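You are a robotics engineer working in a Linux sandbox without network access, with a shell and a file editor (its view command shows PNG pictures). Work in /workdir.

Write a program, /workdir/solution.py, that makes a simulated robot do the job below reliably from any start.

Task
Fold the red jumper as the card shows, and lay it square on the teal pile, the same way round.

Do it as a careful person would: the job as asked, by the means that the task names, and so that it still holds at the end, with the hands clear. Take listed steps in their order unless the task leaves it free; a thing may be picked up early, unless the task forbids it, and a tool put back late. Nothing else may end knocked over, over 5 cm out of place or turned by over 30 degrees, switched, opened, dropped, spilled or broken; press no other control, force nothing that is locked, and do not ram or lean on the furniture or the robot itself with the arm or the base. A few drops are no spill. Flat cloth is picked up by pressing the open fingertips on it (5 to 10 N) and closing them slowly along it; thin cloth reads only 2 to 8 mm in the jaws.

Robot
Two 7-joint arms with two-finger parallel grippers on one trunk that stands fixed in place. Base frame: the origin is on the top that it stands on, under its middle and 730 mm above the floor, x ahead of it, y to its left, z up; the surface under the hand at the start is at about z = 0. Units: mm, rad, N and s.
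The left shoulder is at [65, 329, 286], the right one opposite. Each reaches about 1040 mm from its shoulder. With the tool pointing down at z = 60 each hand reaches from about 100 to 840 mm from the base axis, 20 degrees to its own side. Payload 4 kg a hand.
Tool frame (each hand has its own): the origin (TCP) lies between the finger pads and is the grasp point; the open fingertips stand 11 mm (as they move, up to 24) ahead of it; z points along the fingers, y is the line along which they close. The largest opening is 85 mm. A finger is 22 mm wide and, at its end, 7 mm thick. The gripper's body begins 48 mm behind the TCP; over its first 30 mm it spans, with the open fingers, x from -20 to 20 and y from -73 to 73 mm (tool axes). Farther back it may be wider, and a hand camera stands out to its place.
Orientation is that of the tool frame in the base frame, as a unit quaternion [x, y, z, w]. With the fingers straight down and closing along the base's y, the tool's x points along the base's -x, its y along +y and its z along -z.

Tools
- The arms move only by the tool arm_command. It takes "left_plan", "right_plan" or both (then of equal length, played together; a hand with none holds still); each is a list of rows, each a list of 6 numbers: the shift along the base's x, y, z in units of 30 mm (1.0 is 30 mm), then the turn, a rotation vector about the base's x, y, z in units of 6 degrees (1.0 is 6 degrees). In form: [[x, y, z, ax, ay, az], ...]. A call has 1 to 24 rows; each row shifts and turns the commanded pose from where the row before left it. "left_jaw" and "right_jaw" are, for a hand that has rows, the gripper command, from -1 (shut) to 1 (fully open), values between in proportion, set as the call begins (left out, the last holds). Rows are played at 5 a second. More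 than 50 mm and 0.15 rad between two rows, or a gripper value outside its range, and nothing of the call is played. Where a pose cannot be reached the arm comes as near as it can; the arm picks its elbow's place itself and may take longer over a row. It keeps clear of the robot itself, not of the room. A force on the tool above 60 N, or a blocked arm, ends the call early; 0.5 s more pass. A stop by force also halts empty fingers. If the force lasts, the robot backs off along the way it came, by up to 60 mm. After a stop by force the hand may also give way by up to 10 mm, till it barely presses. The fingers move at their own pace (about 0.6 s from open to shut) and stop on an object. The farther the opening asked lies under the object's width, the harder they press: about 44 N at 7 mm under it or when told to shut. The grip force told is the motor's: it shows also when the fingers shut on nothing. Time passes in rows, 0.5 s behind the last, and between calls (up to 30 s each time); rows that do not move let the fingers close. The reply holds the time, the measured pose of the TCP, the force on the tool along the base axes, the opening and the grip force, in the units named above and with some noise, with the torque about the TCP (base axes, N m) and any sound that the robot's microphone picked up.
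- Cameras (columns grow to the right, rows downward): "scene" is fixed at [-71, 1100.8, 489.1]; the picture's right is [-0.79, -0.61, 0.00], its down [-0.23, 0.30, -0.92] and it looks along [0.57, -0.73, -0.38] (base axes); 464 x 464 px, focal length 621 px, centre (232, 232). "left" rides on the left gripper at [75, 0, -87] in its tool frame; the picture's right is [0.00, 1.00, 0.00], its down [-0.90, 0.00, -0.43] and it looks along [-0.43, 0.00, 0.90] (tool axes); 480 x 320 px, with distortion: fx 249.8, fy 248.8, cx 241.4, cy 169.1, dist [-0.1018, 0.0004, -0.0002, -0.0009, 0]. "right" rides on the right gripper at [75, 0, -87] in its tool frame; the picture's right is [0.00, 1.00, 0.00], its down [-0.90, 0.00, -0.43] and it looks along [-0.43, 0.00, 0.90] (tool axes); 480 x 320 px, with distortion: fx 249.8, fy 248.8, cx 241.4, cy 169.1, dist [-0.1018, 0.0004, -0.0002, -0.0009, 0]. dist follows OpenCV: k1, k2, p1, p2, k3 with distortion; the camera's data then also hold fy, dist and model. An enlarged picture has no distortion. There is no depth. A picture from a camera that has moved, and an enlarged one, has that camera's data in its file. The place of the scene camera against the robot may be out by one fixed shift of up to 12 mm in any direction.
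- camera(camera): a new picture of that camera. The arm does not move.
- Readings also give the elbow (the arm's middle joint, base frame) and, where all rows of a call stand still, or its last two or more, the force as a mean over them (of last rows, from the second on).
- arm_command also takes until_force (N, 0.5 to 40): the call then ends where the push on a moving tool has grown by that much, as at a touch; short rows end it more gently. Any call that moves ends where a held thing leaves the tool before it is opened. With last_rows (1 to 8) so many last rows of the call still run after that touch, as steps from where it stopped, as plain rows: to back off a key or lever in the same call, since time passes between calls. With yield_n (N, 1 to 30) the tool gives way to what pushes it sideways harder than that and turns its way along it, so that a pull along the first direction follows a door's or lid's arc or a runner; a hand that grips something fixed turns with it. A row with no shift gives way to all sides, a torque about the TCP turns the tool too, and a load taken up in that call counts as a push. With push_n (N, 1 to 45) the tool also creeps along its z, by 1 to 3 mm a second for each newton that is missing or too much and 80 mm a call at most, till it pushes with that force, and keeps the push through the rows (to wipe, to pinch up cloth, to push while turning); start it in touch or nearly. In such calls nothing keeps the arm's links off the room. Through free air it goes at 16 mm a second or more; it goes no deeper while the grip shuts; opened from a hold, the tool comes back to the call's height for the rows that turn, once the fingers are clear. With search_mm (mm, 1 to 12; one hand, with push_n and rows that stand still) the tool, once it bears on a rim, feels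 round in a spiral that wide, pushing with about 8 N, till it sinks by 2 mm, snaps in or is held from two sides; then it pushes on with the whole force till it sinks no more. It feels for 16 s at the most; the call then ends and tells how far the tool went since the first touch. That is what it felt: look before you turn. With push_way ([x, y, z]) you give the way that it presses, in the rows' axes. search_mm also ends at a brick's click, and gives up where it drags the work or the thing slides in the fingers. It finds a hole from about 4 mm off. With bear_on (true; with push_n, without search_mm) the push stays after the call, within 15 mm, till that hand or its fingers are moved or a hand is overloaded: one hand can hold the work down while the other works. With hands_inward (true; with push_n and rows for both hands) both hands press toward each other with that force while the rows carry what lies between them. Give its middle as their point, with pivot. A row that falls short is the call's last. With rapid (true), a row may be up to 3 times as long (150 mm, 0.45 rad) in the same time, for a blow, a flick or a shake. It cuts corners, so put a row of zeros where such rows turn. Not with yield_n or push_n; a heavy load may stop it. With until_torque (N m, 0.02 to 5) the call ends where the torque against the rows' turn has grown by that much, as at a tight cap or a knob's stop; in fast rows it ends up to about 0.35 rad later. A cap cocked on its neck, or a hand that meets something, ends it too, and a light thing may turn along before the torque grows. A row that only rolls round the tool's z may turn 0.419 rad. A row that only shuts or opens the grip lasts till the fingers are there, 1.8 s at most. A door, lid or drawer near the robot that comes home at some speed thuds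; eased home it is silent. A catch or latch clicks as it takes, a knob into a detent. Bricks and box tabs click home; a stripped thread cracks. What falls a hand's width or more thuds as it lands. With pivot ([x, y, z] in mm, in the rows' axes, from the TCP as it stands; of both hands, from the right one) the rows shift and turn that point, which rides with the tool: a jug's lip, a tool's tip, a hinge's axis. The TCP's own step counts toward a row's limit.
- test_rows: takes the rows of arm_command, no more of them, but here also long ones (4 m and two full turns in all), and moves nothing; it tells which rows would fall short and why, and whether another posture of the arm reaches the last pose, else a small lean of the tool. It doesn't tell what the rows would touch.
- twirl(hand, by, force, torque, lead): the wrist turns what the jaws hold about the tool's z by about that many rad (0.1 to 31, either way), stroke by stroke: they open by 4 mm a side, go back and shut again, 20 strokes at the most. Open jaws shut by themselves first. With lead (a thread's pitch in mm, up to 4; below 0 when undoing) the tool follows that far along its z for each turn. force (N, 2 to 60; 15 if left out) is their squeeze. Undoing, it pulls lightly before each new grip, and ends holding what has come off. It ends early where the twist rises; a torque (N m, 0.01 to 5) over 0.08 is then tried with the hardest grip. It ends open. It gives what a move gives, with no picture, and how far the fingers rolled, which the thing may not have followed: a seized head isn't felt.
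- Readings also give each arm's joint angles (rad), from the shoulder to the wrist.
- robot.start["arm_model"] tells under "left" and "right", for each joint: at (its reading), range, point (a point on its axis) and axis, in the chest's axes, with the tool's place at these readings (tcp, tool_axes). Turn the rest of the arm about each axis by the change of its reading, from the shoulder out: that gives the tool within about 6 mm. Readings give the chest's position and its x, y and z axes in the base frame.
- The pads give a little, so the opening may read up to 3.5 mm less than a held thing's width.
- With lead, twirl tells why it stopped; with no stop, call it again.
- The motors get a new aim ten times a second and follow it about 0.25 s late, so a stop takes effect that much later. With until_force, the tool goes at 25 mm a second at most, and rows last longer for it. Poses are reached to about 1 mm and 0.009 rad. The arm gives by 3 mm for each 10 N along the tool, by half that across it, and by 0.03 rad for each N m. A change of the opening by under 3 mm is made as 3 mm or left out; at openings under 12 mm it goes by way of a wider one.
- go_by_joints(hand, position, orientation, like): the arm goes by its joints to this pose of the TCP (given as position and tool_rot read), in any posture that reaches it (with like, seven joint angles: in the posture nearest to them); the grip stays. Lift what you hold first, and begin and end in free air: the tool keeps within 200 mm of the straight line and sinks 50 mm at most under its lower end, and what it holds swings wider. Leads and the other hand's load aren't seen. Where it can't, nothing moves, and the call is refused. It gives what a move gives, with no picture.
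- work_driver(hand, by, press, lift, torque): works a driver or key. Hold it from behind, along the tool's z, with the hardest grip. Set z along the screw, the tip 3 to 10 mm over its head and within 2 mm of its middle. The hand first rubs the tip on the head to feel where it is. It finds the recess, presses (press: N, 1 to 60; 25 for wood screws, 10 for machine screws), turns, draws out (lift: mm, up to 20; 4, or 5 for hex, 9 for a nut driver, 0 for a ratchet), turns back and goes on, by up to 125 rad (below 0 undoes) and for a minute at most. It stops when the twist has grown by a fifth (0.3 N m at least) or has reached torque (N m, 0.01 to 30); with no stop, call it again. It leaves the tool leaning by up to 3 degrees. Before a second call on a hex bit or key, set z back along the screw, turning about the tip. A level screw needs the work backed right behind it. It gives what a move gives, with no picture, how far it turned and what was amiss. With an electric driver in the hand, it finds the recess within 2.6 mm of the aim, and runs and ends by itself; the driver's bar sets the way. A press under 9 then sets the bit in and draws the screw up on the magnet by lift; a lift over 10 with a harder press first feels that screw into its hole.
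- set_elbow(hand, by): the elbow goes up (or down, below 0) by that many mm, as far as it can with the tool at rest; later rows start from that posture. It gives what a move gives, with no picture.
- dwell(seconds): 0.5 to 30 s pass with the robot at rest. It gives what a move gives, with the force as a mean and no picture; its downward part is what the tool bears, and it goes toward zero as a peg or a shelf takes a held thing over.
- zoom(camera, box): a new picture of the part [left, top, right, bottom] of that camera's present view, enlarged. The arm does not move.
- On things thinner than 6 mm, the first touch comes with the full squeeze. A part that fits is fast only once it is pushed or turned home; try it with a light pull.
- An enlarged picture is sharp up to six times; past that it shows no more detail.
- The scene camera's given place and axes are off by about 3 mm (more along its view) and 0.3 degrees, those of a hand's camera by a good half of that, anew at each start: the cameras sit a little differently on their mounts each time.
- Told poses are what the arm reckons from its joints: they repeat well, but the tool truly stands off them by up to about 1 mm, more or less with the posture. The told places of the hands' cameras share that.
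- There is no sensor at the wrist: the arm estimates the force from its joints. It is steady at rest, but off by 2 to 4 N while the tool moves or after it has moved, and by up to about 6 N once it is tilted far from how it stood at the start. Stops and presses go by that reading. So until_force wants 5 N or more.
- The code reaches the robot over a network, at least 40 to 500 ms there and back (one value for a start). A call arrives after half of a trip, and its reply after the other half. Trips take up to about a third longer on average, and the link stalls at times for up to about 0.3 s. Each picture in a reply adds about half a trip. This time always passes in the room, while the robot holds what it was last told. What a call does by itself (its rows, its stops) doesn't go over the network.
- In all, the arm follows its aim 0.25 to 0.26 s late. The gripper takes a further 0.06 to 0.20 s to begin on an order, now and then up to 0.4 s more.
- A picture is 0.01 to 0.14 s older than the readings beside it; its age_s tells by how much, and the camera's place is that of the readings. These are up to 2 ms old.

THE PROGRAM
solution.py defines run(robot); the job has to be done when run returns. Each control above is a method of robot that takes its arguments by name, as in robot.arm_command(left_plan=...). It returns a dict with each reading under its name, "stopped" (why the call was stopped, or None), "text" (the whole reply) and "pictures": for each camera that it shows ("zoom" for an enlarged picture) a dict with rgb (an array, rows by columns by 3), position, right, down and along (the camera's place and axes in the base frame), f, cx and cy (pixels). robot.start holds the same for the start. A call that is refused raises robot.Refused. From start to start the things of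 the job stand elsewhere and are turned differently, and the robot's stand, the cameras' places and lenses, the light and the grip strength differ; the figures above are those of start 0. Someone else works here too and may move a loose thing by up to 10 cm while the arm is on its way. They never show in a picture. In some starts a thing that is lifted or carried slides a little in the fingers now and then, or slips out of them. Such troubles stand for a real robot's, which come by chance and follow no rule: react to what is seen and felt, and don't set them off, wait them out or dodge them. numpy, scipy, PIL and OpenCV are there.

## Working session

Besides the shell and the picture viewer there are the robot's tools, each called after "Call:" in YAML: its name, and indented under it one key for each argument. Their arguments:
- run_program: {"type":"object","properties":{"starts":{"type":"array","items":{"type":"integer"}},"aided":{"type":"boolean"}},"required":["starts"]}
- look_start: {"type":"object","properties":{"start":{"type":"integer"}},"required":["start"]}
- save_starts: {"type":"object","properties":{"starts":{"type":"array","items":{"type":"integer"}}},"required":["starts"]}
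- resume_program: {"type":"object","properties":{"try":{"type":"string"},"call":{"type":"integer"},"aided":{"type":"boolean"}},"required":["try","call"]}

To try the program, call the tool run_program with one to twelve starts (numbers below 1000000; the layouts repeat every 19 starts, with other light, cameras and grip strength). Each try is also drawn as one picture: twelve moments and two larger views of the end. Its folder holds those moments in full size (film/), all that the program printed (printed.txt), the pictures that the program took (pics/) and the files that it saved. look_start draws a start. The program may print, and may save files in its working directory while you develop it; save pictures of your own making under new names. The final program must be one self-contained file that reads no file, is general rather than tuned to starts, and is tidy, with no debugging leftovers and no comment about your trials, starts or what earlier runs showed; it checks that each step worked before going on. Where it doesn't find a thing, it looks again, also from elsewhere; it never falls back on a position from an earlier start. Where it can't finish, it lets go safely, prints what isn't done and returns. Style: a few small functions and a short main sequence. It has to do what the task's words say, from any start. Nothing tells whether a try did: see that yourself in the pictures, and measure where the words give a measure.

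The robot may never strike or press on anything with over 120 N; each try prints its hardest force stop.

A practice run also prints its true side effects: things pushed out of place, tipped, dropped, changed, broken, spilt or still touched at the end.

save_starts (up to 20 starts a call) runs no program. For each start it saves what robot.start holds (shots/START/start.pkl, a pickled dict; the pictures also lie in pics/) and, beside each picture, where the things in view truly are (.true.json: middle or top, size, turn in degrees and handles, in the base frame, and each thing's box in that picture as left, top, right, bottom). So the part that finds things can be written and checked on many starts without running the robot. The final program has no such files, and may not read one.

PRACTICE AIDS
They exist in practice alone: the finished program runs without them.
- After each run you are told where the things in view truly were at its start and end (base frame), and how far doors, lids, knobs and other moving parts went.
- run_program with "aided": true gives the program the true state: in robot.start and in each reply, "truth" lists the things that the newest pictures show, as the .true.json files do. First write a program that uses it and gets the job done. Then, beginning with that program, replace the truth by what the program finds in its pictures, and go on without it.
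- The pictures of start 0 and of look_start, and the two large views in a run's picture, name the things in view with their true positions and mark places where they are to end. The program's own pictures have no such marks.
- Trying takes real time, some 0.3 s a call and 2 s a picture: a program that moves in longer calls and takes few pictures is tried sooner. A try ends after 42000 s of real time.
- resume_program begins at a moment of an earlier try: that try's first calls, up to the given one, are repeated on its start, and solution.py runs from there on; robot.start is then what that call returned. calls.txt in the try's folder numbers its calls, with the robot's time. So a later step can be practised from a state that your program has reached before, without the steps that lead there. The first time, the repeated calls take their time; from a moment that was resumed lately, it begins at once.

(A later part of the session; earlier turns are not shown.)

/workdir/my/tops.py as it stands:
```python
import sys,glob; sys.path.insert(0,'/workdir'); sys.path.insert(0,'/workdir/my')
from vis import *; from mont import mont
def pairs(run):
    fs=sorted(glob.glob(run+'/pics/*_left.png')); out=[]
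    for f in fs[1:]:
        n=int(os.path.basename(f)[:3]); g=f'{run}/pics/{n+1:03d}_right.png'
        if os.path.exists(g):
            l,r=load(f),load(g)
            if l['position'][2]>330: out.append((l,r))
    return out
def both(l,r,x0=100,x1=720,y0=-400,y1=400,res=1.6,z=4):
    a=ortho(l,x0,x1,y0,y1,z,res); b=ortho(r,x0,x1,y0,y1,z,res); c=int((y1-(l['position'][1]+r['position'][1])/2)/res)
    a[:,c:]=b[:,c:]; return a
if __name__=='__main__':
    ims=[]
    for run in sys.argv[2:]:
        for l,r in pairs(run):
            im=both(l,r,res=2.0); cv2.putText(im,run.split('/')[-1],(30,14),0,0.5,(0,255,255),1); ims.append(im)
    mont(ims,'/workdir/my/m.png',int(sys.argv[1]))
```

```bash
cd /workdir && cat my/ends2.py my/final.py my/scenes.py my/looks.py my/ed.py; for s in 503 522 495 527 518 496 500; do echo == $s; sed -n '/fold_hem/,$p' runs/029_start$s/log.txt | cut -c1-220; done
```

```text
"""ends2.py prefix [cols] : placed / combed / final views in the pile's frame, one column a start"""
import sys,glob,re; sys.path.insert(0,'/workdir'); sys.path.insert(0,'/workdir/my')
from tops import *
from stage import runs
from final import rect
cols=[]
for run in runs(sys.argv[1]):
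    s=run.split('start')[-1]
    m=re.findall(r'RESULT.* pile (\S+) (\S+) (\S+)',open(run+'/log.txt').read())
    if not m: continue
    x,y,a=map(float,m[-1]); fs=sorted(glob.glob(run+'/pics/*_left.png'))[-len(m)-1:-1]
    col=[]
    for f in (fs[0],fs[min(1,len(fs)-1)],fs[-1]):
        im=rect(load(f),(x,y),a,z=62,half=128,res=float(os.environ.get('RES',0.9))); cv2.putText(im,s,(4,14),0,0.5,(255,0,0),1); col.append(im)
    cols.append(np.vstack(col))
mont(cols,'/workdir/my/m.png',int(sys.argv[2]) if len(sys.argv)>2 else 6)
"""final.py cols prefix "starts" : end views in the pile's frame (top view + oblique)"""
import sys,glob,re; sys.path.insert(0,'/workdir'); sys.path.insert(0,'/workdir/my')
from tops import *
from stage import runs
def rect(p,o,a,half=135,res=0.8,z=76):
    u=np.array([np.cos(np.radians(a)),np.sin(np.radians(a))]); v=np.array([-u[1],u[0]])
    s=np.arange(half,-half,-res); xy=np.array(o)+s[:,None,None]*u+s[None,:,None]*v
    uv=project(p,np.dstack([xy,np.full(xy.shape[:2],float(z))])).astype(np.float32)
    im=cv2.remap(p['rgb'],uv[...,0],uv[...,1],cv2.INTER_CUBIC)[...,::-1].copy()
    im=(255*(im/255.)**0.65).astype(np.uint8)
    c=half/res; r=92/res; cv2.rectangle(im,(int(c-r),int(c-r)),(int(c+r),int(c+r)),(0,255,255),1); return im
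if __name__=='__main__':
    ims=[]; only=sys.argv[3].split()
    for run in runs(sys.argv[2]):
        s=run.split('start')[-1]
        if only and s not in only: continue
        m=re.findall(r'RESULT.* pile (\S+) (\S+) (\S+)',open(run+'/log.txt').read())
        if not m: continue
        x,y,a=map(float,m[-1]); fs=sorted(glob.glob(run+'/pics/*_left.png'))
        im=rect(load(fs[-2]),(x,y),a); cv2.putText(im,s,(4,14),0,0.5,(255,0,0),1); H=im.shape[0]
        ob=cv2.imread(fs[-1])[:300,70:410]; ob=(255*(ob/255.)**0.65).astype(np.uint8); ob=cv2.resize(ob,(H,H))
        ims.append(np.hstack([im,ob]))
    mont(ims,'/workdir/my/m.png',int(sys.argv[1]))
"""scenes.py cols prefix "starts" idx... : scene pictures (index from the end) cropped round the pile"""
import sys,glob,re; sys.path.insert(0,'/workdir'); sys.path.insert(0,'/workdir/my')
from tops import *
from stage import runs
ims=[]; only=sys.argv[3].split()
for run in runs(sys.argv[2]):
    s=run.split('start')[-1]
    if only and s not in only: continue
    m=re.findall(r'RESULT.* pile (\S+) (\S+) (\S+)',open(run+'/log.txt').read())
    if not m: continue
    x,y,a=map(float,m[-1]); fs=sorted(glob.glob(run+'/pics/*_scene.png'))
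    for i in sys.argv[4:]:
        p=load(fs[int(i)]); c=project(p,np.array([[x-20,y,130.]]))[0]; d=np.linalg.norm(np.array([x,y,100])-p['position']); h=170*p['f']/d
        M=np.array([[165/h,0,165-c[0]*165/h],[0,165/h,165-c[1]*165/h]])
        im=cv2.warpAffine(p['rgb'][...,::-1].copy(),M,(330,330),flags=cv2.INTER_CUBIC); im=(255*(im/255.)**0.65).astype(np.uint8)
        cv2.putText(im,s+' '+i,(4,14),0,0.5,(255,0,0),1); ims.append(im)
mont(ims,'/workdir/my/m.png',int(sys.argv[1]))
"""looks.py cols prefix "starts" idx... : top views of look pairs, centred on the look line. env BOX=(x0,x1,dy0,dy1) RES"""
import sys,glob,re; sys.path.insert(0,'/workdir'); sys.path.insert(0,'/workdir/my')
from tops import *
from stage import runs,pairs
if __name__=='__main__':
    ims=[]; box=eval(os.environ.get('BOX','(150,720,-400,400)')); res=float(os.environ.get('RES',1.7)); only=sys.argv[3].split()
    for run in runs(sys.argv[2]):
        s=run.split('start')[-1]
        if only and s not in only: continue
        ps=pairs(run)
        for i in sys.argv[4:]:
            i=int(i)
            if i>=len(ps) or -i>len(ps): continue
            l,r=ps[i]; y=(l['position'][1]+r['position'][1])/2
            im=both(l,r,box[0],box[1],round(y)+box[2],round(y)+box[3],res=res,z=float(os.environ.get('Z',6))); im=(255*(im/255.)**0.7).astype(np.uint8)
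            cv2.putText(im,f'{s} #{i}',(30,14),0,0.5,(255,0,0),1); ims.append(im)
    mont(ims,'/workdir/my/m.png',int(sys.argv[1]))
A,B,C,D,Z='src/a_motion.py','src/b_vision.py','src/c_hands.py','src/d_steps.py','src/z_dev.py'
def sub(f,a,b):
    s=open(f).read(); assert s.count(a)==1,(f,a,s.count(a)); open(f,'w').write(s.replace(a,b))
def between(f,a,b,new):
    s=open(f).read(); assert s.count(a)==1 and s.count(b)==1,(s.count(a),s.count(b)); open(f,'w').write(s[:s.index(a)]+new+s[s.index(b):])
== 503
    fold_hem fault -33.0 30:89/-89 55:94/-90 100:94/-88 160:90/-87 ends -4 188
[down] t=330.4 real=1579 l:[363, 196, 170, 90, 0, 0] F[1, 0, -1] w40.0 sw0 r:[325, -30, -1, 92, 7, 0] F[1, -1, 4] w64.8 sw3
[shut] t=331.8 real=1603 l:[363, 196, 170, 90, 0, 0] F[1, 0, -1] w40.0 sw0 r:[360, -28, 4, 92, 8, 1] F[2, -1, 11] w22.9 sw4
[down] t=337.0 real=1704 l:[319, 100, -2, 92, 7, 0] F[0, 0, 6] w64.8 sw-2 r:[356, -30, 17, 92, 6, 20] F[2, -2, -1] w7.8 sw14
[shut] t=339.0 real=1749 l:[353, 100, 5, 92, 8, 0] F[2, 2, 11] w3.7 sw-2 r:[356, -30, 17, 92, 6, 20] F[2, -1, -1] w7.8 sw14
[lifted] t=343.0 real=1830 l:[431, 105, 238, 92, 1, -11] F[0, -1, -2] w3.3 sw9 r:[436, -28, 237, 92, 2, 10] F[2, 0, 0] w7.8 sw20
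    truth centre=[444, 33, 167] own_corners=[[441, 17, 161], [458, 38, 159], [438, 5, 242], [428, 61, 235]] neck=[415, 18, 243] top_z=267 0.09
[over] t=353.4 real=2025 l:[211, 729, 220, 98, 2, -12] F[0, -2, -1] w3.3 sw-5 r:[231, 599, 213, 98, 0, 47] F[4, 0, -1] w7.0 sw34
[placed] t=358.4 real=2130 l:[341, 748, 69, 98, -40, -16] F[2, -2, -1] w3.3 sw-12 r:[349, 617, 73, 72, -2, 61] F[4, 1, 1] w7.0 sw53
    truth centre=[304, 666, 72] own_corners=[[305, 647, 78], [301, 669, 66], [362, 636, 96], [348, 704, 75]] neck=[338, 654, 101] top_z=109 0.15
[end] t=370.9 real=2245 l:[365, 633, 301, 90, 20, 12] F[0, 0, -2] w28.1 sw1 r:[382, 249, 211, 45, 0, 0] F[1, -1, 0] w28.5 sw18
RESULT u -81 67 v -80 67 box [ -93.4 -101.1] [93.5 70.8] neck [ 71.9 -10.1] z71.0 top 98.0 cz 69.0 pile 327.0 683.0 9
    corners [[-95.0, 68.0], [-59.0, -104.0], [104.0, -66.0], [71.0, 40.0]]
[end] t=380.0 real=2302 l:[365, 633, 300, 90, 20, 12] F[0, -1, -1] w85.1 sw1 r:[382, 250, 211, 45, 0, 0] F[1, -1, 0] w28.5 sw18
RESULT u -71 87 v -90 70 box [ -80.4 -102. ] [104.3  76.1] neck [ 95.6 -13.7] z56.0 top 94.0 cz 67.0 pile 327.0 683.0 9
    corners [[-80.0, 73.0], [-57.0, -106.0], [92.0, -96.0], [64.0, 63.0]]
    band 18 8
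[pat] t=385.1 real=2320 l:[267, 722, 62, 8, -10, -2] F[0, -2, 7] w48.8 sw2 r:[382, 250, 211, 45, 0, 0] F[1, -1, 1] w28.5 sw18
[pat] t=389.0 real=2363 l:[281, 629, 64, 9, -10, -1] F[-1, -1, 10] w49.6 sw1 r:[382, 250, 211, 45, 0, 0] F[1, -2, 1] w28.5 sw18
[end] t=393.8 real=2389 l:[365, 632, 300, 90, 20, 12] F[-1, 0, -2] w48.1 sw1 r:[382, 250, 211, 45, 0, 0] F[1, -1, 1] w28.5 sw18
RESULT u -73 87 v -91 69 box [-80.7 -99.4] [102.3  73.9] neck [ 95.6 -13.7] z57.0 top 91.0 cz 66.0 pile 327.0 683.0 9
    corners [[-81.0, 73.0], [-62.0, -106.0], [91.0, -95.0], [64.0, 64.0]]
== 522
    fold_hem fault -33.0 30:72/-90 55:86/-92 100:87/-88 160:92/-85 ends -0 192
[down] t=327.7 real=1649 l:[367, 227, 170, 90, 0, 0] F[-1, 1, 2] w40.0 sw-1 r:[307, 3, -1, 90, 7, 0] F[0, -3, 6] w64.4 sw0
[shut] t=329.7 real=1690 l:[367, 227, 170, 90, 0, 0] F[-1, 1, 2] w40.0 sw-1 r:[342, 4, 7, 90, 8, 0] F[2, -3, 12] w12.2 sw1
[down] t=334.5 real=1786 l:[306, 132, -2, 90, 7, 0] F[-2, 0, 10] w64.8 sw-3 r:[338, 2, 18, 91, 6, 20] F[0, 0, 1] w7.9 sw11
[shut] t=336.5 real=1824 l:[340, 131, 4, 91, 8, -1] F[0, -1, 14] w3.2 sw-2 r:[338, 2, 18, 91, 6, 20] F[0, 0, 1] w7.9 sw11
[lifted] t=340.3 real=1897 l:[417, 134, 236, 90, 0, -11] F[0, 0, 2] w2.9 sw8 r:[418, 1, 237, 90, 0, 10] F[-1, -1, -1] w7.9 sw16
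    truth centre=[434, 55, 158] own_corners=[[418, 32, 150], [442, 51, 131], [420, 25, 234], [419, 120, 245]] neck=[401, 46, 254] top_z=268 0.1
[over] t=347.2 real=2038 l:[212, 729, 220, 99, 2, -12] F[0, 0, 1] w2.2 sw-5 r:[233, 599, 212, 98, 0, 47] F[0, -1, 0] w7.6 sw29
[placed] t=352.7 real=2169 l:[339, 749, 70, 98, -39, -15] F[1, 0, 3] w2.2 sw-15 r:[348, 617, 75, 72, -2, 61] F[-1, 0, 2] w7.6 sw46
    truth centre=[290, 656, 74] own_corners=[[287, 632, 87], [267, 649, 74], [357, 636, 85], [346, 735, 74]] neck=[345, 650, 96] top_z=116 0.16
[end] t=365.0 real=2285 l:[366, 633, 300, 90, 20, 12] F[-2, 1, -1] w28.1 sw1 r:[387, 251, 211, 45, 0, 0] F[0, 0, 1] w27.7 sw11
RESULT u -99 52 v -86 70 box [-101.9  -99.9] [73.8 74.7] neck [ 57.9 -20.9] z58.0 top 107.0 cz 71.0 pile 328.0 683.0 9
    corners [[-81.0, 71.0], [-97.0, -103.0], [58.0, -82.0], [25.0, 61.0]]
[end] t=374.7 real=2331 l:[365, 633, 299, 90, 20, 12] F[-2, 0, 0] w85.3 sw1 r:[387, 251, 211, 45, 0, 0] F[0, 0, 1] w27.7 sw12
RESULT u -98 66 v -90 71 box [-101.9 -101.9] [74.8 74.5] neck [ 67.7 -22.5] z59.0 top 107.0 cz 71.0 pile 328.0 683.0 9
    corners [[-80.0, 71.0], [-98.0, -102.0], [58.0, -87.0], [62.0, 41.0]]
    band -6 6
[press] t=378.6 real=2343 l:[347, 687, 47, 15, -6, -1] F[1, 0, 8] w85.7 sw2 r:[387, 251, 212, 45, 0, 0] F[0, 0, 0] w27.7 sw12
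[drew] t=379.7 real=2363 l:[367, 690, 45, 9, -6, -1] F[-2, 0, 5] w85.3 sw3 r:[387, 251, 212, 45, 0, 0] F[0, 0, 0] w27.7 sw12
[end] t=383.8 real=2394 l:[365, 633, 300, 90, 20, 12] F[-1, 0, 1] w85.3 sw1 r:[387, 251, 211, 45, 0, 0] F[0, 0, 1] w27.7 sw11
RESULT u -95 72 v -92 71 box [ -98.  -102.5] [81.1 74.8] neck [ 73.1 -20.3] z60.0 top 105.0 cz 70.0 pile 328.0 683.0 9
    corners [[-76.0, 74.0], [-94.0, -103.0], [61.0, -93.0], [68.0, 41.0]]
    band 1 5
[press] t=387.7 real=2405 l:[353, 689, 46, 14, -6, -1] F[-1, 0, 5] w85.3 sw2 r:[387, 251, 212, 45, 0, 0] F[0, 0, 1] w27.7 sw12
[drew] t=388.9 real=2422 l:[366, 690, 45, 9, -6, -1] F[-3, -1, 3] w85.3 sw3 r:[387, 251, 212, 45, 0, 0] F[0, 0, 1] w27.7 sw12
[end] t=392.9 real=2447 l:[365, 633, 299, 90, 20, 12] F[-1, 0, 0] w85.3 sw1 r:[387, 251, 211, 45, 0, 0] F[0, 0, 1] w27.7 sw11
RESULT u -95 72 v -92 71 box [ -98.  -102.5] [81.1 74.8] neck [ 74.1 -20.5] z59.0 top 105.0 cz 70.0 pile 328.0 683.0 9
    corners [[-76.0, 74.0], [-94.0, -103.0], [61.0, -93.0], [68.0, 40.0]]
    band 1 4
[press] t=396.8 real=2456 l:[354, 688, 45, 13, -6, -1] F[-2, -1, 6] w85.3 sw2 r:[387, 251, 212, 45, 0, 0] F[0, 0, 1] w27.7 sw12
[drew] t=397.9 real=2472 l:[365, 690, 44, 9, -6, -1] F[-3, 1, 5] w85.3 sw3 r:[387, 251, 212, 45, 0, 0] F[0, 0, 1] w27.7 sw12
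[pat] t=402.1 real=2506 l:[266, 723, 62, 9, -10, -2] F[-1, 0, 9] w49.0 sw1 r:[387, 251, 212, 45, 0, 0] F[0, 0, 0] w27.7 sw12
[pat] t=406.5 real=2552 l:[281, 628, 65, 9, -10, -2] F[-2, -3, 19] w47.5 sw1 r:[387, 251, 211, 45, 0, 0] F[0, 0, 0] w27.7 sw12
   TROUBLE arm_command stopped in row 2 (left hand): the held thing left the tool; the commanded pose is now the measured one [] [([284.4, 627.5, 146.4], [-0.836, 0.45, 0.0, 1.868, 0.134, 0.967, 0.593], [179.0, 469.0, 66
[end] t=410.8 real=2575 l:[366, 633, 300, 90, 20, 12] F[-2, -1, -1] w46.4 sw1 r:[387, 251, 211, 45, 0, 0] F[0, 0, 0] w27.7 sw12
RESULT u -96 74 v -93 71 box [ -99.4 -100.2] [82.7 75.4] neck [ 75.1 -20.6] z59.0 top 94.0 cz 68.0 pile 328.0 683.0 9
    corners [[-78.0, 71.0], [-98.0, -102.0], [62.0, -95.0], [69.0, 40.0]]
== 495
    fold_hem fault -33.0 30:82/-83 55:95/-88 100:90/-83 160:98/-84 ends -6 186
[down] t=342.6 real=1623 l:[363, 184, 170, 90, 0, 0] F[2, 1, 0] w40.3 sw0 r:[308, -44, -1, 92, 7, 1] F[1, -2, 4] w64.4 sw0
[shut] t=344.9 real=1658 l:[363, 184, 170, 90, 0, 0] F[2, 1, 0] w40.3 sw0 r:[343, -42, 4, 92, 7, 0] F[2, -2, 9] w33.6 sw1
[down] t=350.1 real=1751 l:[305, 86, -2, 92, 7, 0] F[1, 1, 5] w65.2 sw-2 r:[340, -43, 17, 93, 6, 20] F[2, -1, -1] w7.6 sw13
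[shut] t=352.4 real=1801 l:[338, 86, 6, 92, 8, 0] F[2, 0, 14] w5.3 sw-2 r:[340, -43, 17, 93, 6, 20] F[2, -1, -1] w7.6 sw13
[lifted] t=357.0 real=1893 l:[416, 91, 235, 91, 0, -11] F[1, 1, 1] w3.6 sw10 r:[420, -41, 237, 92, 0, 10] F[2, -1, -1] w7.6 sw17
    truth centre=[421, 21, 158] own_corners=[[418, 5, 117], [407, 36, 150], [422, -8, 223], [415, 55, 221]] neck=[401, 3, 257] top_z=260 0.08
[over] t=364.3 real=2024 l:[216, 635, 223, 127, 7, -10] F[1, -1, 1] w3.6 sw-4 r:[296, 529, 219, 125, 3, 37] F[2, 0, 0] w7.3 sw33
[placed] t=369.2 real=2114 l:[322, 715, 70, 127, -26, -33] F[2, 0, 3] w3.6 sw-13 r:[397, 605, 75, 102, 7, 57] F[-1, -2, 3] w7.3 sw39
    truth centre=[312, 627, 72] own_corners=[[290, 588, 78], [293, 627, 85], [379, 637, 81], [330, 681, 64]] neck=[363, 632, 93] top_z=103 0.17
[end] t=381.6 real=2237 l:[378, 601, 300, 90, 20, 12] F[3, 0, -1] w27.7 sw1 r:[384, 218, 222, 45, 0, 0] F[1, 1, 2] w28.3 sw3
RESULT u -87 69 v -73 80 box [-92.8 -85.4] [78.3 92.2] neck [ 38.3 -12.7] z81.0 top 100.0 cz 70.0 pile 340.0 649.0 37
    corners [[-98.0, 89.0], [-84.0, -84.0], [79.0, -65.0], [67.0, 62.0]]
[end] t=391.1 real=2295 l:[376, 598, 299, 90, 20, 12] F[1, 0, -1] w85.1 sw1 r:[383, 218, 221, 45, 0, 0] F[1, 1, 2] w28.3 sw3
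RESULT u -84 71 v -78 84 box [-89.2 -86.2] [83.5 93.4] neck [ 71.5 -10.1] z65.0 top 96.0 cz 69.0 pile 340.0 649.0 37
    corners [[-95.0, 90.0], [-82.0, -83.0], [83.0, -69.0], [63.0, 69.0]]
    band -3 5
[press] t=394.8 real=2307 l:[359, 663, 48, 41, -5, -4] F[0, -1, 8] w86.0 sw0 r:[383, 218, 222, 45, 0, 0] F[1, 1, 2] w28.3 sw3
[drew] t=396.1 real=2331 l:[371, 673, 46, 37, -5, -4] F[-2, -2, 6] w86.5 sw1 r:[383, 218, 222, 45, 0, 0] F[1, 1, 2] w28.3 sw3
[end] t=399.8 real=2360 l:[378, 599, 300, 90, 20, 12] F[1, 1, -1] w85.1 sw1 r:[383, 218, 221, 45, 0, 0] F[1, 1, 1] w28.3 sw3
RESULT u -79 75 v -79 80 box [-83.2 -87. ] [90.7 94.2] neck [ 76.5 -10.1] z63.0 top 96.0 cz 68.0 pile 340.0 649.0 37
    corners [[-88.0, 90.0], [-80.0, -83.0], [74.0, -80.0], [65.0, 70.0]]
    band 4 6
[pat] t=404.5 real=2379 l:[268, 654, 63, 37, -8, -6] F[0, 0, 10] w49.3 sw-1 r:[383, 218, 222, 45, 0, 0] F[1, 1, 2] w28.3 sw3
[pat] t=409.0 real=2420 l:[325, 579, 62, 37, -8, -6] F[1, -1, 10] w48.7 sw0 r:[383, 218, 222, 45, 0, 0] F[1, 1, 2] w28.3 sw3
[end] t=413.0 real=2448 l:[378, 599, 300, 90, 20, 12] F[0, 1, -2] w47.9 sw1 r:[383, 218, 221, 45, 0, 0] F[1, 0, 2] w28.3 sw3
RESULT u -83 75 v -79 84 box [-85.2 -85.4] [90.3 92.6] neck [77.1 -9.3] z63.0 top 89.0 cz 66.0 pile 340.0 649.0 37
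    corners [[-90.0, 90.0], [-82.0, -83.0], [85.0, -69.0], [65.0, 70.0]]
== 527
    fold_hem fault -34.0 30:73/-83 55:86/-83 100:81/-81 160:91/-80 ends 2 193
[down] t=350.6 real=1721 l:[315, 199, 170, 90, 0, 0] F[-1, 0, 1] w40.9 sw0 r:[295, -29, -2, 91, 7, 0] F[1, -3, 4] w64.7 sw0
[shut] t=352.9 real=1765 l:[315, 199, 170, 90, 0, 0] F[-1, 0, 1] w40.9 sw0 r:[329, -26, 6, 91, 8, 1] F[4, 0, 12] w8.7 sw1
[down] t=357.6 real=1843 l:[292, 101, -2, 91, 7, 0] F[-2, 2, 7] w65.5 sw-4 r:[326, -29, 17, 91, 6, 20] F[0, -1, 1] w6.7 sw11
[shut] t=359.5 real=1877 l:[325, 101, 4, 91, 7, 0] F[0, 2, 14] w2.5 sw-3 r:[326, -29, 17, 91, 6, 20] F[0, -1, 1] w6.7 sw11
[lifted] t=364.3 real=1968 l:[403, 104, 236, 91, 4, -11] F[0, 3, 2] w2.5 sw7 r:[406, -27, 238, 91, 5, 10] F[1, 1, -2] w6.7 sw15
    truth centre=[414, 34, 159] own_corners=[[414, -3, 117], [411, 34, 136], [405, 5, 238], [413, 80, 224]] neck=[382, 27, 256] top_z=263 0.08
[over] t=371.5 real=2098 l:[221, 757, 222, 58, -6, -10] F[-1, 1, 3] w2.5 sw-4 r:[150, 646, 214, 62, -17, 59] F[1, -3, 0] w6.4 sw45
[placed] t=376.8 real=2206 l:[331, 687, 67, 56, -35, 16] F[-1, 3, 3] w2.5 sw-12 r:[255, 580, 72, 50, -20, 50] F[1, -1, 0] w6.4 sw48
    truth centre=[226, 670, 69] own_corners=[[171, 662, 74], [210, 682, 74], [273, 607, 75], [297, 672, 60]] neck=[283, 625, 92] top_z=99 0.18
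[end] t=386.1 real=2287 l:[314, 596, 300, 90, 20, 12] F[-1, 0, 1] w28.3 sw3 r:[334, 214, 219, 45, 0, 0] F[1, 0, -1] w27.7 sw18
RESULT u -117 47 v -81 61 box [-117.6  -87.2] [50.9 76.8] neck [ 40.9 -15.9] z76.0 top 98.0 cz 68.0 pile 277.0 646.0 -32
    corners [[-117.0, -85.0], [46.0, -87.0], [59.0, 52.0], [-115.0, 68.0]]
[end] t=397.6 real=2347 l:[315, 597, 300, 90, 20, 12] F[0, 1, 1] w85.1 sw4 r:[334, 214, 219, 45, 0, 0] F[1, 0, 0] w27.7 sw18
RESULT u -106 68 v -85 67 box [-106.6  -89. ] [73.9 78. ] neck [76.3 -6.4] z53.0 top 98.0 cz 69.0 pile 277.0 646.0 -32
    corners [[-106.0, -84.0], [54.0, -91.0], [65.0, 55.0], [-103.0, 68.0]]
    band -7 -1
[press] t=402.4 real=2361 l:[292, 637, 47, -34, -5, 4] F[-1, 0, 9] w85.7 sw-3 r:[334, 214, 220, 45, 0, 0] F[0, 0, -1] w27.7 sw18
[drew] t=403.6 real=2383 l:[310, 626, 46, -32, -5, 3] F[-4, 4, 8] w85.1 sw-3 r:[334, 214, 220, 45, 0, 0] F[0, 0, -1] w27.7 sw18
[end] t=408.7 real=2410 l:[316, 597, 300, 90, 20, 12] F[-1, 0, 0] w85.1 sw5 r:[334, 214, 219, 45, 0, 0] F[0, 0, -1] w27.7 sw18
RESULT u -100 77 v -84 67 box [-101.1  -90.4] [81.  78.9] neck [84.7 -4.7] z53.0 top 98.0 cz 69.0 pile 277.0 646.0 -32
    corners [[-98.0, -84.0], [67.0, -87.0], [91.0, 37.0], [-95.0, 69.0]]
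    band 4 0
[press] t=413.6 real=2420 l:[301, 632, 46, -33, -5, 3] F[-4, 3, 7] w85.7 sw-3 r:[334, 214, 220, 45, 0, 0] F[-1, 0, -1] w27.7 sw18
[drew] t=414.5 real=2434 l:[307, 628, 45, -32, -5, 3] F[-4, 2, 7] w85.7 sw-3 r:[334, 214, 220, 45, 0, 0] F[-1, 0, -1] w27.7 sw18
[end] t=419.7 real=2458 l:[314, 597, 301, 90, 20, 12] F[-1, 2, 1] w85.1 sw6 r:[334, 214, 219, 45, 0, 0] F[-1, 0, -1] w27.7 sw18
RESULT u -100 77 v -84 68 box [-100.7  -89.4] [81.  78.9] neck [84.7 -4.7] z53.0 top 98.0 cz 69.0 pile 277.0 646.0 -32
    corners [[-98.0, -85.0], [67.0, -87.0], [92.0, 38.0], [-95.0, 69.0]]
    band 4 0
[press] t=424.6 real=2467 l:[302, 631, 46, -33, -5, 3] F[0, -1, 7] w85.7 sw-5 r:[334, 214, 220, 45, 0, 0] F[-1, 0, -1] w27.7 sw18
[drew] t=425.5 real=2479 l:[309, 627, 46, -33, -5, 3] F[-2, 4, 6] w85.7 sw-5 r:[334, 214, 220, 45, 0, 0] F[-1, 0, -1] w27.7 sw18
[pat] t=430.3 real=2509 l:[256, 716, 61, -33, -8, 5] F[-1, -1, 9] w49.3 sw-7 r:[334, 214, 220, 45, 0, 0] F[-1, 0, -1] w27.7 sw18
[pat] t=434.9 real=2537 l:[205, 636, 61, -33, -8, 5] F[0, 2, 10] w49.3 sw-6 r:[334, 214, 220, 45, 0, 0] F[-1, 0, -2] w27.7 sw18
[end] t=440.1 real=2554 l:[315, 596, 300, 90, 20, 12] F[-1, 0, 0] w48.4 sw5 r:[334, 214, 219, 45, 0, 0] F[-1, 0, -1] w27.7 sw18
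RESULT u -101 77 v -84 67 box [-101.8  -86.6] [82.1 76.2] neck [85.5 -4.2] z53.0 top 97.0 cz 67.0 pile 277.0 646.0 -32
    corners [[-100.0, -85.0], [69.0, -87.0], [91.0, 38.0], [-95.0, 69.0]]
== 518
    fold_hem fault -36.0 30:67/-85 55:74/-87 100:64/-72 160:75/-81 ends 6 195
[down] t=335.9 real=1776 l:[269, -48, -2, 91, 7, 0] F[0, 1, 5] w64.7 sw-6 r:[312, -274, 170, 90, 0, 0] F[0, 1, 1] w40.3 sw1
[shut] t=338.2 real=1816 l:[303, -51, 6, 91, 7, -1] F[1, 1, 10] w7.2 sw-5 r:[312, -274, 170, 90, 0, 0] F[0, 1, 1] w40.3 sw1
[down] t=343.8 real=1917 l:[300, -47, 17, 91, 7, -25] F[0, 2, -3] w6.4 sw13 r:[273, -179, -3, 91, 4, -3] F[2, -2, 6] w64.7 sw-1
[shut] t=346.0 real=1961 l:[300, -47, 17, 91, 7, -25] F[0, 2, -3] w6.4 sw13 r:[305, -177, 3, 91, 7, 0] F[-1, 0, 9] w5.2 sw-3
[lifted] t=351.1 real=2069 l:[382, -46, 236, 91, 1, -12] F[-1, 2, -2] w6.4 sw8 r:[383, -178, 238, 91, 1, 10] F[0, 0, -2] w4.3 sw10
    truth centre=[390, -102, 162] own_corners=[[399, -149, 151], [374, -114, 151], [415, -152, 242], [383, -77, 239]] neck=[362, -108, 246] top_z=266 0.1
[over] t=357.3 real=2181 l:[163, 367, 218, 108, -5, -11] F[-1, 1, 0] w6.4 sw15 r:[206, 242, 218, 109, -3, 10] F[-1, 0, 1] w4.1 sw30
[placed] t=362.5 real=2287 l:[282, 409, 70, 112, -31, -28] F[0, 1, 0] w6.4 sw-20 r:[325, 284, 69, 104, -34, 9] F[0, -1, 2] w4.1 sw50
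    truth centre=[244, 339, 75] own_corners=[[250, 284, 81], [234, 326, 95], [327, 311, 52], [295, 379, 74]] neck=[300, 349, 97] top_z=109 0.15
    elbow left -20 -> -12 [448. 556. 323.] drift [0.]
[end] t=376.9 real=2431 l:[324, 294, 299, 90, 20, 12] F[0, 0, -2] w28.4 sw-10 r:[331, -89, 221, 45, 0, 0] F[-1, 2, 1] w28.1 sw9
RESULT u -98 47 v -68 76 box [-111.   -79.8] [53.6 81.9] neck [44.1  3.5] z73.0 top 108.0 cz 74.0 pile 285.0 343.0 19
    corners [[-110.0, 77.0], [-78.0, -73.0], [52.0, -64.0], [52.0, 69.0]]
[end] t=388.9 real=2480 l:[323, 293, 300, 90, 20, 12] F[1, 2, 0] w85.3 sw-11 r:[331, -89, 221, 45, 0, 0] F[0, 2, 1] w28.1 sw9
RESULT u -94 55 v -71 80 box [-106.5  -80.5] [61.3 83.4] neck [58.7  2.7] z53.0 top 106.0 cz 73.0 pile 285.0 343.0 19
    corners [[-102.0, 82.0], [-76.0, -72.0], [52.0, -74.0], [53.0, 73.0]]
    band -15 -1
[press] t=393.5 real=2490 l:[295, 348, 47, 18, -6, -1] F[-1, 1, 11] w86.1 sw-1 r:[331, -89, 221, 45, 1, 0] F[0, 2, 1] w28.1 sw9
[drew] t=395.2 real=2511 l:[324, 357, 45, 19, -6, -3] F[-2, -1, 0] w86.4 sw0 r:[331, -89, 221, 45, 0, 0] F[0, 2, 1] w28.1 sw9
[end] t=399.7 real=2539 l:[323, 292, 301, 90, 20, 12] F[-2, 3, -1] w85.3 sw-14 r:[331, -89, 221, 45, 0, 0] F[0, 2, 1] w28.1 sw9
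RESULT u -91 64 v -72 79 box [-99.5 -80.6] [71.4 84.5] neck [66.5  1. ] z57.0 top 109.0 cz 74.0 pile 285.0 343.0 19
    corners [[-95.0, 84.0], [-72.0, -72.0], [60.0, -73.0], [55.0, 78.0]]
    band -5 -4
[press] t=404.3 real=2547 l:[304, 352, 46, 15, -6, -1] F[-1, 4, 12] w86.1 sw-1 r:[331, -90, 221, 45, 1, 0] F[-1, 1, 1] w28.1 sw9
[drew] t=405.6 real=2564 l:[322, 357, 44, 19, -6, -2] F[-1, 0, 3] w86.4 sw-1 r:[331, -89, 221, 45, 0, 0] F[-1, 1, 1] w28.1 sw9
[end] t=410.3 real=2590 l:[323, 292, 299, 90, 20, 12] F[0, 2, -2] w85.3 sw-13 r:[331, -89, 221, 45, 0, 0] F[-1, 2, 1] w28.1 sw9
RESULT u -89 66 v -71 79 box [-97.7 -81.9] [75.6 85.1] neck [71.3  2.5] z57.0 top 109.0 cz 74.0 pile 285.0 343.0 19
    corners [[-94.0, 84.0], [-69.0, -72.0], [63.0, -72.0], [57.0, 78.0]]
    band -1 -4
[press] t=414.8 real=2597 l:[307, 353, 47, 15, -6, -2] F[-1, 3, 8] w86.1 sw-1 r:[331, -90, 221, 45, 1, 0] F[-1, 1, 1] w28.1 sw9
[drew] t=416.2 real=2612 l:[321, 357, 45, 19, -6, -2] F[-3, 1, 4] w86.4 sw-1 r:[331, -89, 221, 45, 0, 0] F[-1, 2, 1] w28.1 sw9
[pat] t=422.4 real=2662 l:[219, 370, 64, 19, -12, -4] F[1, -2, 19] w50.5 sw-2 r:[331, -89, 221, 45, 0, 0] F[-1, 1, 1] w28.1 sw9
   TROUBLE arm_command stopped in row 2 (left hand): the held thing left the tool; the commanded pose is now the measured one [] [([220.2, 373.2, 146.9], [-0.098, 0.079, 0.197, 2.431, -0.024, 0.812, -0.028], [94.1, 339.1
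[pat] t=427.4 real=2706 l:[249, 282, 63, 19, -9, -3] F[0, 4, 13] w49.9 sw1 r:[331, -90, 221, 45, 0, 0] F[-1, 1, 1] w28.1 sw9
   TROUBLE arm_command stopped in row 2 (left hand): the held thing left the tool; the commanded pose is now the measured one [] [([253.3, 279.9, 147.7], [0.131, 0.129, 0.019, 2.363, -0.122, 0.805, -0.354], [115.1, 328.2
[end] t=431.9 real=2733 l:[324, 293, 301, 90, 20, 12] F[0, 2, -2] w48.1 sw-12 r:[331, -89, 221, 45, 0, 0] F[-1, 1, 1] w28.1 sw9
RESULT u -93 69 v -72 79 box [-99.5 -78.1] [76.3 83.6] neck [72.6  3.1] z57.0 top 102.0 cz 71.0 pile 285.0 343.0 19
    corners [[-95.0, 84.0], [-65.0, -78.0], [63.0, -72.0], [64.0, 74.0]]
== 496
    fold_hem fault -31.0 30:75/-92 55:81/-91 100:73/-86 160:88/-86 ends -6 188
[down] t=289.6 real=1621 l:[272, -74, 0, 93, 7, 0] F[0, -1, 7] w64.8 sw-8 r:[307, -296, 170, 90, 0, 0] F[0, -1, -1] w40.1 sw1
[shut] t=291.5 real=1658 l:[306, -74, 7, 93, 7, 0] F[0, 1, 16] w6.5 sw-7 r:[307, -296, 170, 90, 0, 0] F[0, -1, -1] w40.1 sw1
[down] t=297.3 real=1765 l:[304, -71, 17, 93, 8, -29] F[-2, 1, -1] w6.1 sw16 r:[281, -204, -2, 93, 4, -5] F[2, -2, 8] w65.2 sw-2
[shut] t=299.2 real=1806 l:[304, -71, 17, 93, 8, -29] F[-2, 1, -1] w6.1 sw16 r:[313, -201, 5, 94, 7, -2] F[2, -2, 18] w6.1 sw-3
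[lifted] t=304.1 real=1897 l:[384, -68, 236, 93, 2, -12] F[0, 0, -1] w6.1 sw3 r:[390, -199, 237, 93, 3, 10] F[2, 1, -2] w5.5 sw8
    truth centre=[394, -130, 160] own_corners=[[394, -140, 125], [398, -135, 153], [389, -162, 250], [388, -78, 224]] neck=[370, -118, 252] top_z=265 0.09
[over] t=310.3 real=2005 l:[200, 522, 222, 66, -5, -11] F[0, -2, 0] w5.5 sw-3 r:[146, 402, 223, 68, -19, 14] F[2, -1, -1] w5.5 sw43
[placed] t=314.7 real=2088 l:[323, 466, 69, 64, -34, 9] F[-1, 0, 1] w5.5 sw-20 r:[266, 346, 70, 65, -36, 28] F[2, 1, 0] w5.5 sw54
    truth centre=[235, 438, 71] own_corners=[[198, 442, 78], [232, 438, 70], [291, 376, 79], [300, 462, 60]] neck=[302, 420, 90] top_z=110 0.18
    elbow left -20 -> -12 [509. 419. 343.] drift [-0.]
[end] t=326.0 real=2209 l:[310, 369, 300, 90, 20, 12] F[-1, 1, -1] w27.6 sw-9 r:[326, -12, 220, 45, 0, 0] F[0, 0, -1] w28.3 sw16
RESULT u -100 58 v -80 76 box [-104.9  -90.2] [63.2 81.3] neck [56.  13.7] z56.0 top 99.0 cz 70.0 pile 272.0 420.0 -25
    corners [[-89.0, -91.0], [52.0, -83.0], [60.0, 72.0], [-111.0, 83.0]]
[end] t=336.5 real=2254 l:[311, 369, 300, 91, 20, 12] F[1, -1, 0] w85.1 sw0 r:[327, -12, 220, 45, 0, 0] F[0, 0, -1] w28.3 sw16
RESULT u -96 62 v -82 76 box [-101.1  -91.2] [71.9 80.2] neck [65.3 12.5] z56.0 top 96.0 cz 69.0 pile 272.0 420.0 -25
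    corners [[-88.0, -90.0], [56.0, -90.0], [61.0, 72.0], [-106.0, 82.0]]
    band -13 8
[press] t=341.0 real=2267 l:[283, 416, 47, -17, -6, 3] F[-4, 2, 13] w86.1 sw-10 r:[327, -12, 220, 45, 0, 0] F[0, -1, -1] w28.3 sw16
[drew] t=342.3 real=2294 l:[307, 404, 45, -25, -6, 2] F[-5, 1, 6] w86.5 sw-10 r:[327, -12, 220, 45, 0, 0] F[0, -1, -1] w28.3 sw16
[end] t=347.1 real=2319 l:[311, 369, 300, 90, 20, 12] F[1, 0, 0] w85.1 sw-2 r:[327, -12, 220, 45, 0, 0] F[1, -1, -1] w28.3 sw16
RESULT u -88 76 v -83 78 box [-91.8 -92.5] [84.4 83.6] neck [82.3 11.4] z53.0 top 97.0 cz 69.0 pile 272.0 420.0 -25
    corners [[-79.0, -90.0], [68.0, -87.0], [83.0, 60.0], [-95.0, 85.0]]
    band 5 4
[pat] t=353.0 real=2340 l:[243, 487, 62, -24, -9, 4] F[0, 0, 11] w48.8 sw-14 r:[327, -12, 220, 45, 0, 0] F[1, -1, -1] w28.3 sw16
[pat] t=356.9 real=2382 l:[204, 400, 61, -24, -15, 2] F[0, 2, 15] w50.0 sw-15 r:[327, -12, 220, 45, 0, 0] F[0, -1, -1] w28.3 sw16
   TROUBLE arm_command stopped in row 2 (left hand): the held thing left the tool; the commanded pose is now the measured one [] [([205.6, 396.0, 149.8], [0.559, 0.014, 0.827, 2.491, 0.134, 0.785, 0.602], [72.9, 331.0, 7
[end] t=361.9 real=2410 l:[310, 371, 300, 90, 20, 12] F[-2, 0, -2] w48.5 sw-4 r:[327, -12, 220, 45, 0, 0] F[0, 0, -1] w28.3 sw16
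RESULT u -91 76 v -81 77 box [-93.8 -87.2] [83.5 82.4] neck [81.5 13.3] z53.0 top 90.0 cz 67.0 pile 272.0 420.0 -25
    corners [[-83.0, -87.0], [68.0, -86.0], [83.0, 59.0], [-96.0, 85.0]]
== 500
    fold_hem fault -35.0 30:84/-84 55:93/-88 100:93/-92 160:95/-92 ends -6 184
[down] t=262.4 real=1280 l:[317, -161, -2, 92, 7, 0] F[0, 0, 2] w64.0 sw-4 r:[367, -386, 171, 90, 0, 0] F[1, 1, 0] w40.0 sw2
[shut] t=264.3 real=1311 l:[350, -161, 5, 93, 7, 0] F[-1, -1, 8] w5.6 sw-4 r:[367, -386, 172, 90, 0, 0] F[0, 1, 0] w40.0 sw2
[down] t=268.5 real=1380 l:[349, -160, 17, 92, 7, -19] F[0, 1, -1] w4.5 sw5 r:[326, -291, -2, 92, 3, 0] F[3, -1, 14] w65.6 sw1
[shut] t=270.4 real=1422 l:[349, -160, 17, 92, 7, -19] F[0, 0, -1] w4.5 sw5 r:[355, -289, 6, 93, 7, 0] F[-1, -1, 19] w7.2 sw1
[lifted] t=274.0 real=1496 l:[429, -154, 237, 93, 1, -12] F[0, -1, 1] w4.5 sw5 r:[434, -287, 238, 92, 0, 10] F[1, 1, -2] w5.1 sw9
    truth centre=[449, -222, 161] own_corners=[[447, -235, 138], [447, -217, 166], [437, -275, 229], [428, -175, 216]] neck=[419, -225, 257] top_z=264 0.09
[over] t=280.1 real=1599 l:[203, 286, 217, 114, 5, -11] F[0, -1, -1] w4.5 sw12 r:[256, 167, 217, 114, -4, 9] F[1, 0, -1] w4.8 sw23
[placed] t=284.3 real=1680 l:[320, 339, 69, 114, -36, -29] F[-1, 1, 0] w4.5 sw-19 r:[372, 217, 69, 110, -33, 4] F[-1, 0, 2] w4.8 sw40
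    truth centre=[289, 253, 69] own_corners=[[275, 230, 79], [299, 269, 68], [358, 229, 59], [311, 314, 68]] neck=[351, 274, 94] top_z=97 0.19
[end] t=295.5 real=1774 l:[365, 223, 300, 90, 20, 12] F[-1, 0, -1] w28.5 sw-1 r:[387, -158, 220, 45, 0, 0] F[1, 0, 0] w28.0 sw6
RESULT u -99 59 v -81 80 box [-103.9  -96. ] [62.2 87.2] neck [54.2 -5.6] z60.0 top 96.0 cz 69.0 pile 327.0 273.0 24
    corners [[-107.0, 88.0], [-86.0, -102.0], [55.0, -77.0], [62.0, 64.0]]
[end] t=304.0 real=1835 l:[365, 223, 299, 90, 20, 12] F[0, 1, -2] w85.1 sw-1 r:[387, -158, 220, 45, 0, 0] F[1, 0, 0] w28.0 sw6
RESULT u -85 77 v -81 87 box [-89.1 -95.3] [83.5 94.3] neck [82.4  3.8] z53.0 top 94.0 cz 68.0 pile 327.0 273.0 24
    corners [[-89.0, 93.0], [-76.0, -99.0], [71.0, -79.0], [67.0, 72.0]]
    band 2 1
[press] t=307.4 real=1846 l:[352, 284, 46, 25, -6, -3] F[-2, 0, 6] w86.1 sw7 r:[387, -158, 220, 45, 0, 0] F[1, 0, 0] w28.0 sw6
[drew] t=308.5 real=1868 l:[362, 290, 45, 24, -6, -3] F[-4, -1, 5] w86.1 sw8 r:[387, -158, 220, 45, 0, 0] F[1, 0, 0] w28.0 sw6
[end] t=312.2 real=1895 l:[365, 223, 300, 90, 20, 12] F[0, 1, -2] w85.1 sw-3 r:[387, -158, 220, 45, 0, 0] F[1, 0, 0] w28.0 sw6
RESULT u -83 80 v -81 87 box [-87.  -95.1] [86.1 94.3] neck [86.   4.4] z53.0 top 94.0 cz 68.0 pile 327.0 273.0 24
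    corners [[-86.0, 93.0], [-73.0, -98.0], [75.0, -79.0], [70.0, 74.0]]
    band 5 2
[pat] t=316.6 real=1914 l:[258, 295, 61, 23, -9, -4] F[-1, 0, 9] w48.8 sw4 r:[387, -158, 220, 45, 0, 0] F[1, 0, 0] w28.0 sw6
[pat] t=320.9 real=1958 l:[296, 208, 62, 24, -9, -4] F[-3, 1, 12] w49.3 sw6 r:[387, -157, 220, 45, 0, 0] F[1, 0, 0] w28.0 sw6
[end] t=325.3 real=1982 l:[365, 224, 300, 90, 20, 12] F[-1, 0, -1] w48.3 sw-2 r:[387, -157, 220, 45, 0, 0] F[1, 0, 0] w28.0 sw6
RESULT u -86 79 v -82 85 box [-88.4 -94.3] [85.3 90.9] neck [84.7  3.9] z53.0 top 89.0 cz 66.0 pile 327.0 273.0 24
    corners [[-88.0, 93.0], [-76.0, -99.0], [74.0, -80.0], [68.0, 73.0]]
```

```bash
cd /workdir && python3 my/final.py 3 029 ""
```

```text
(no output)
```

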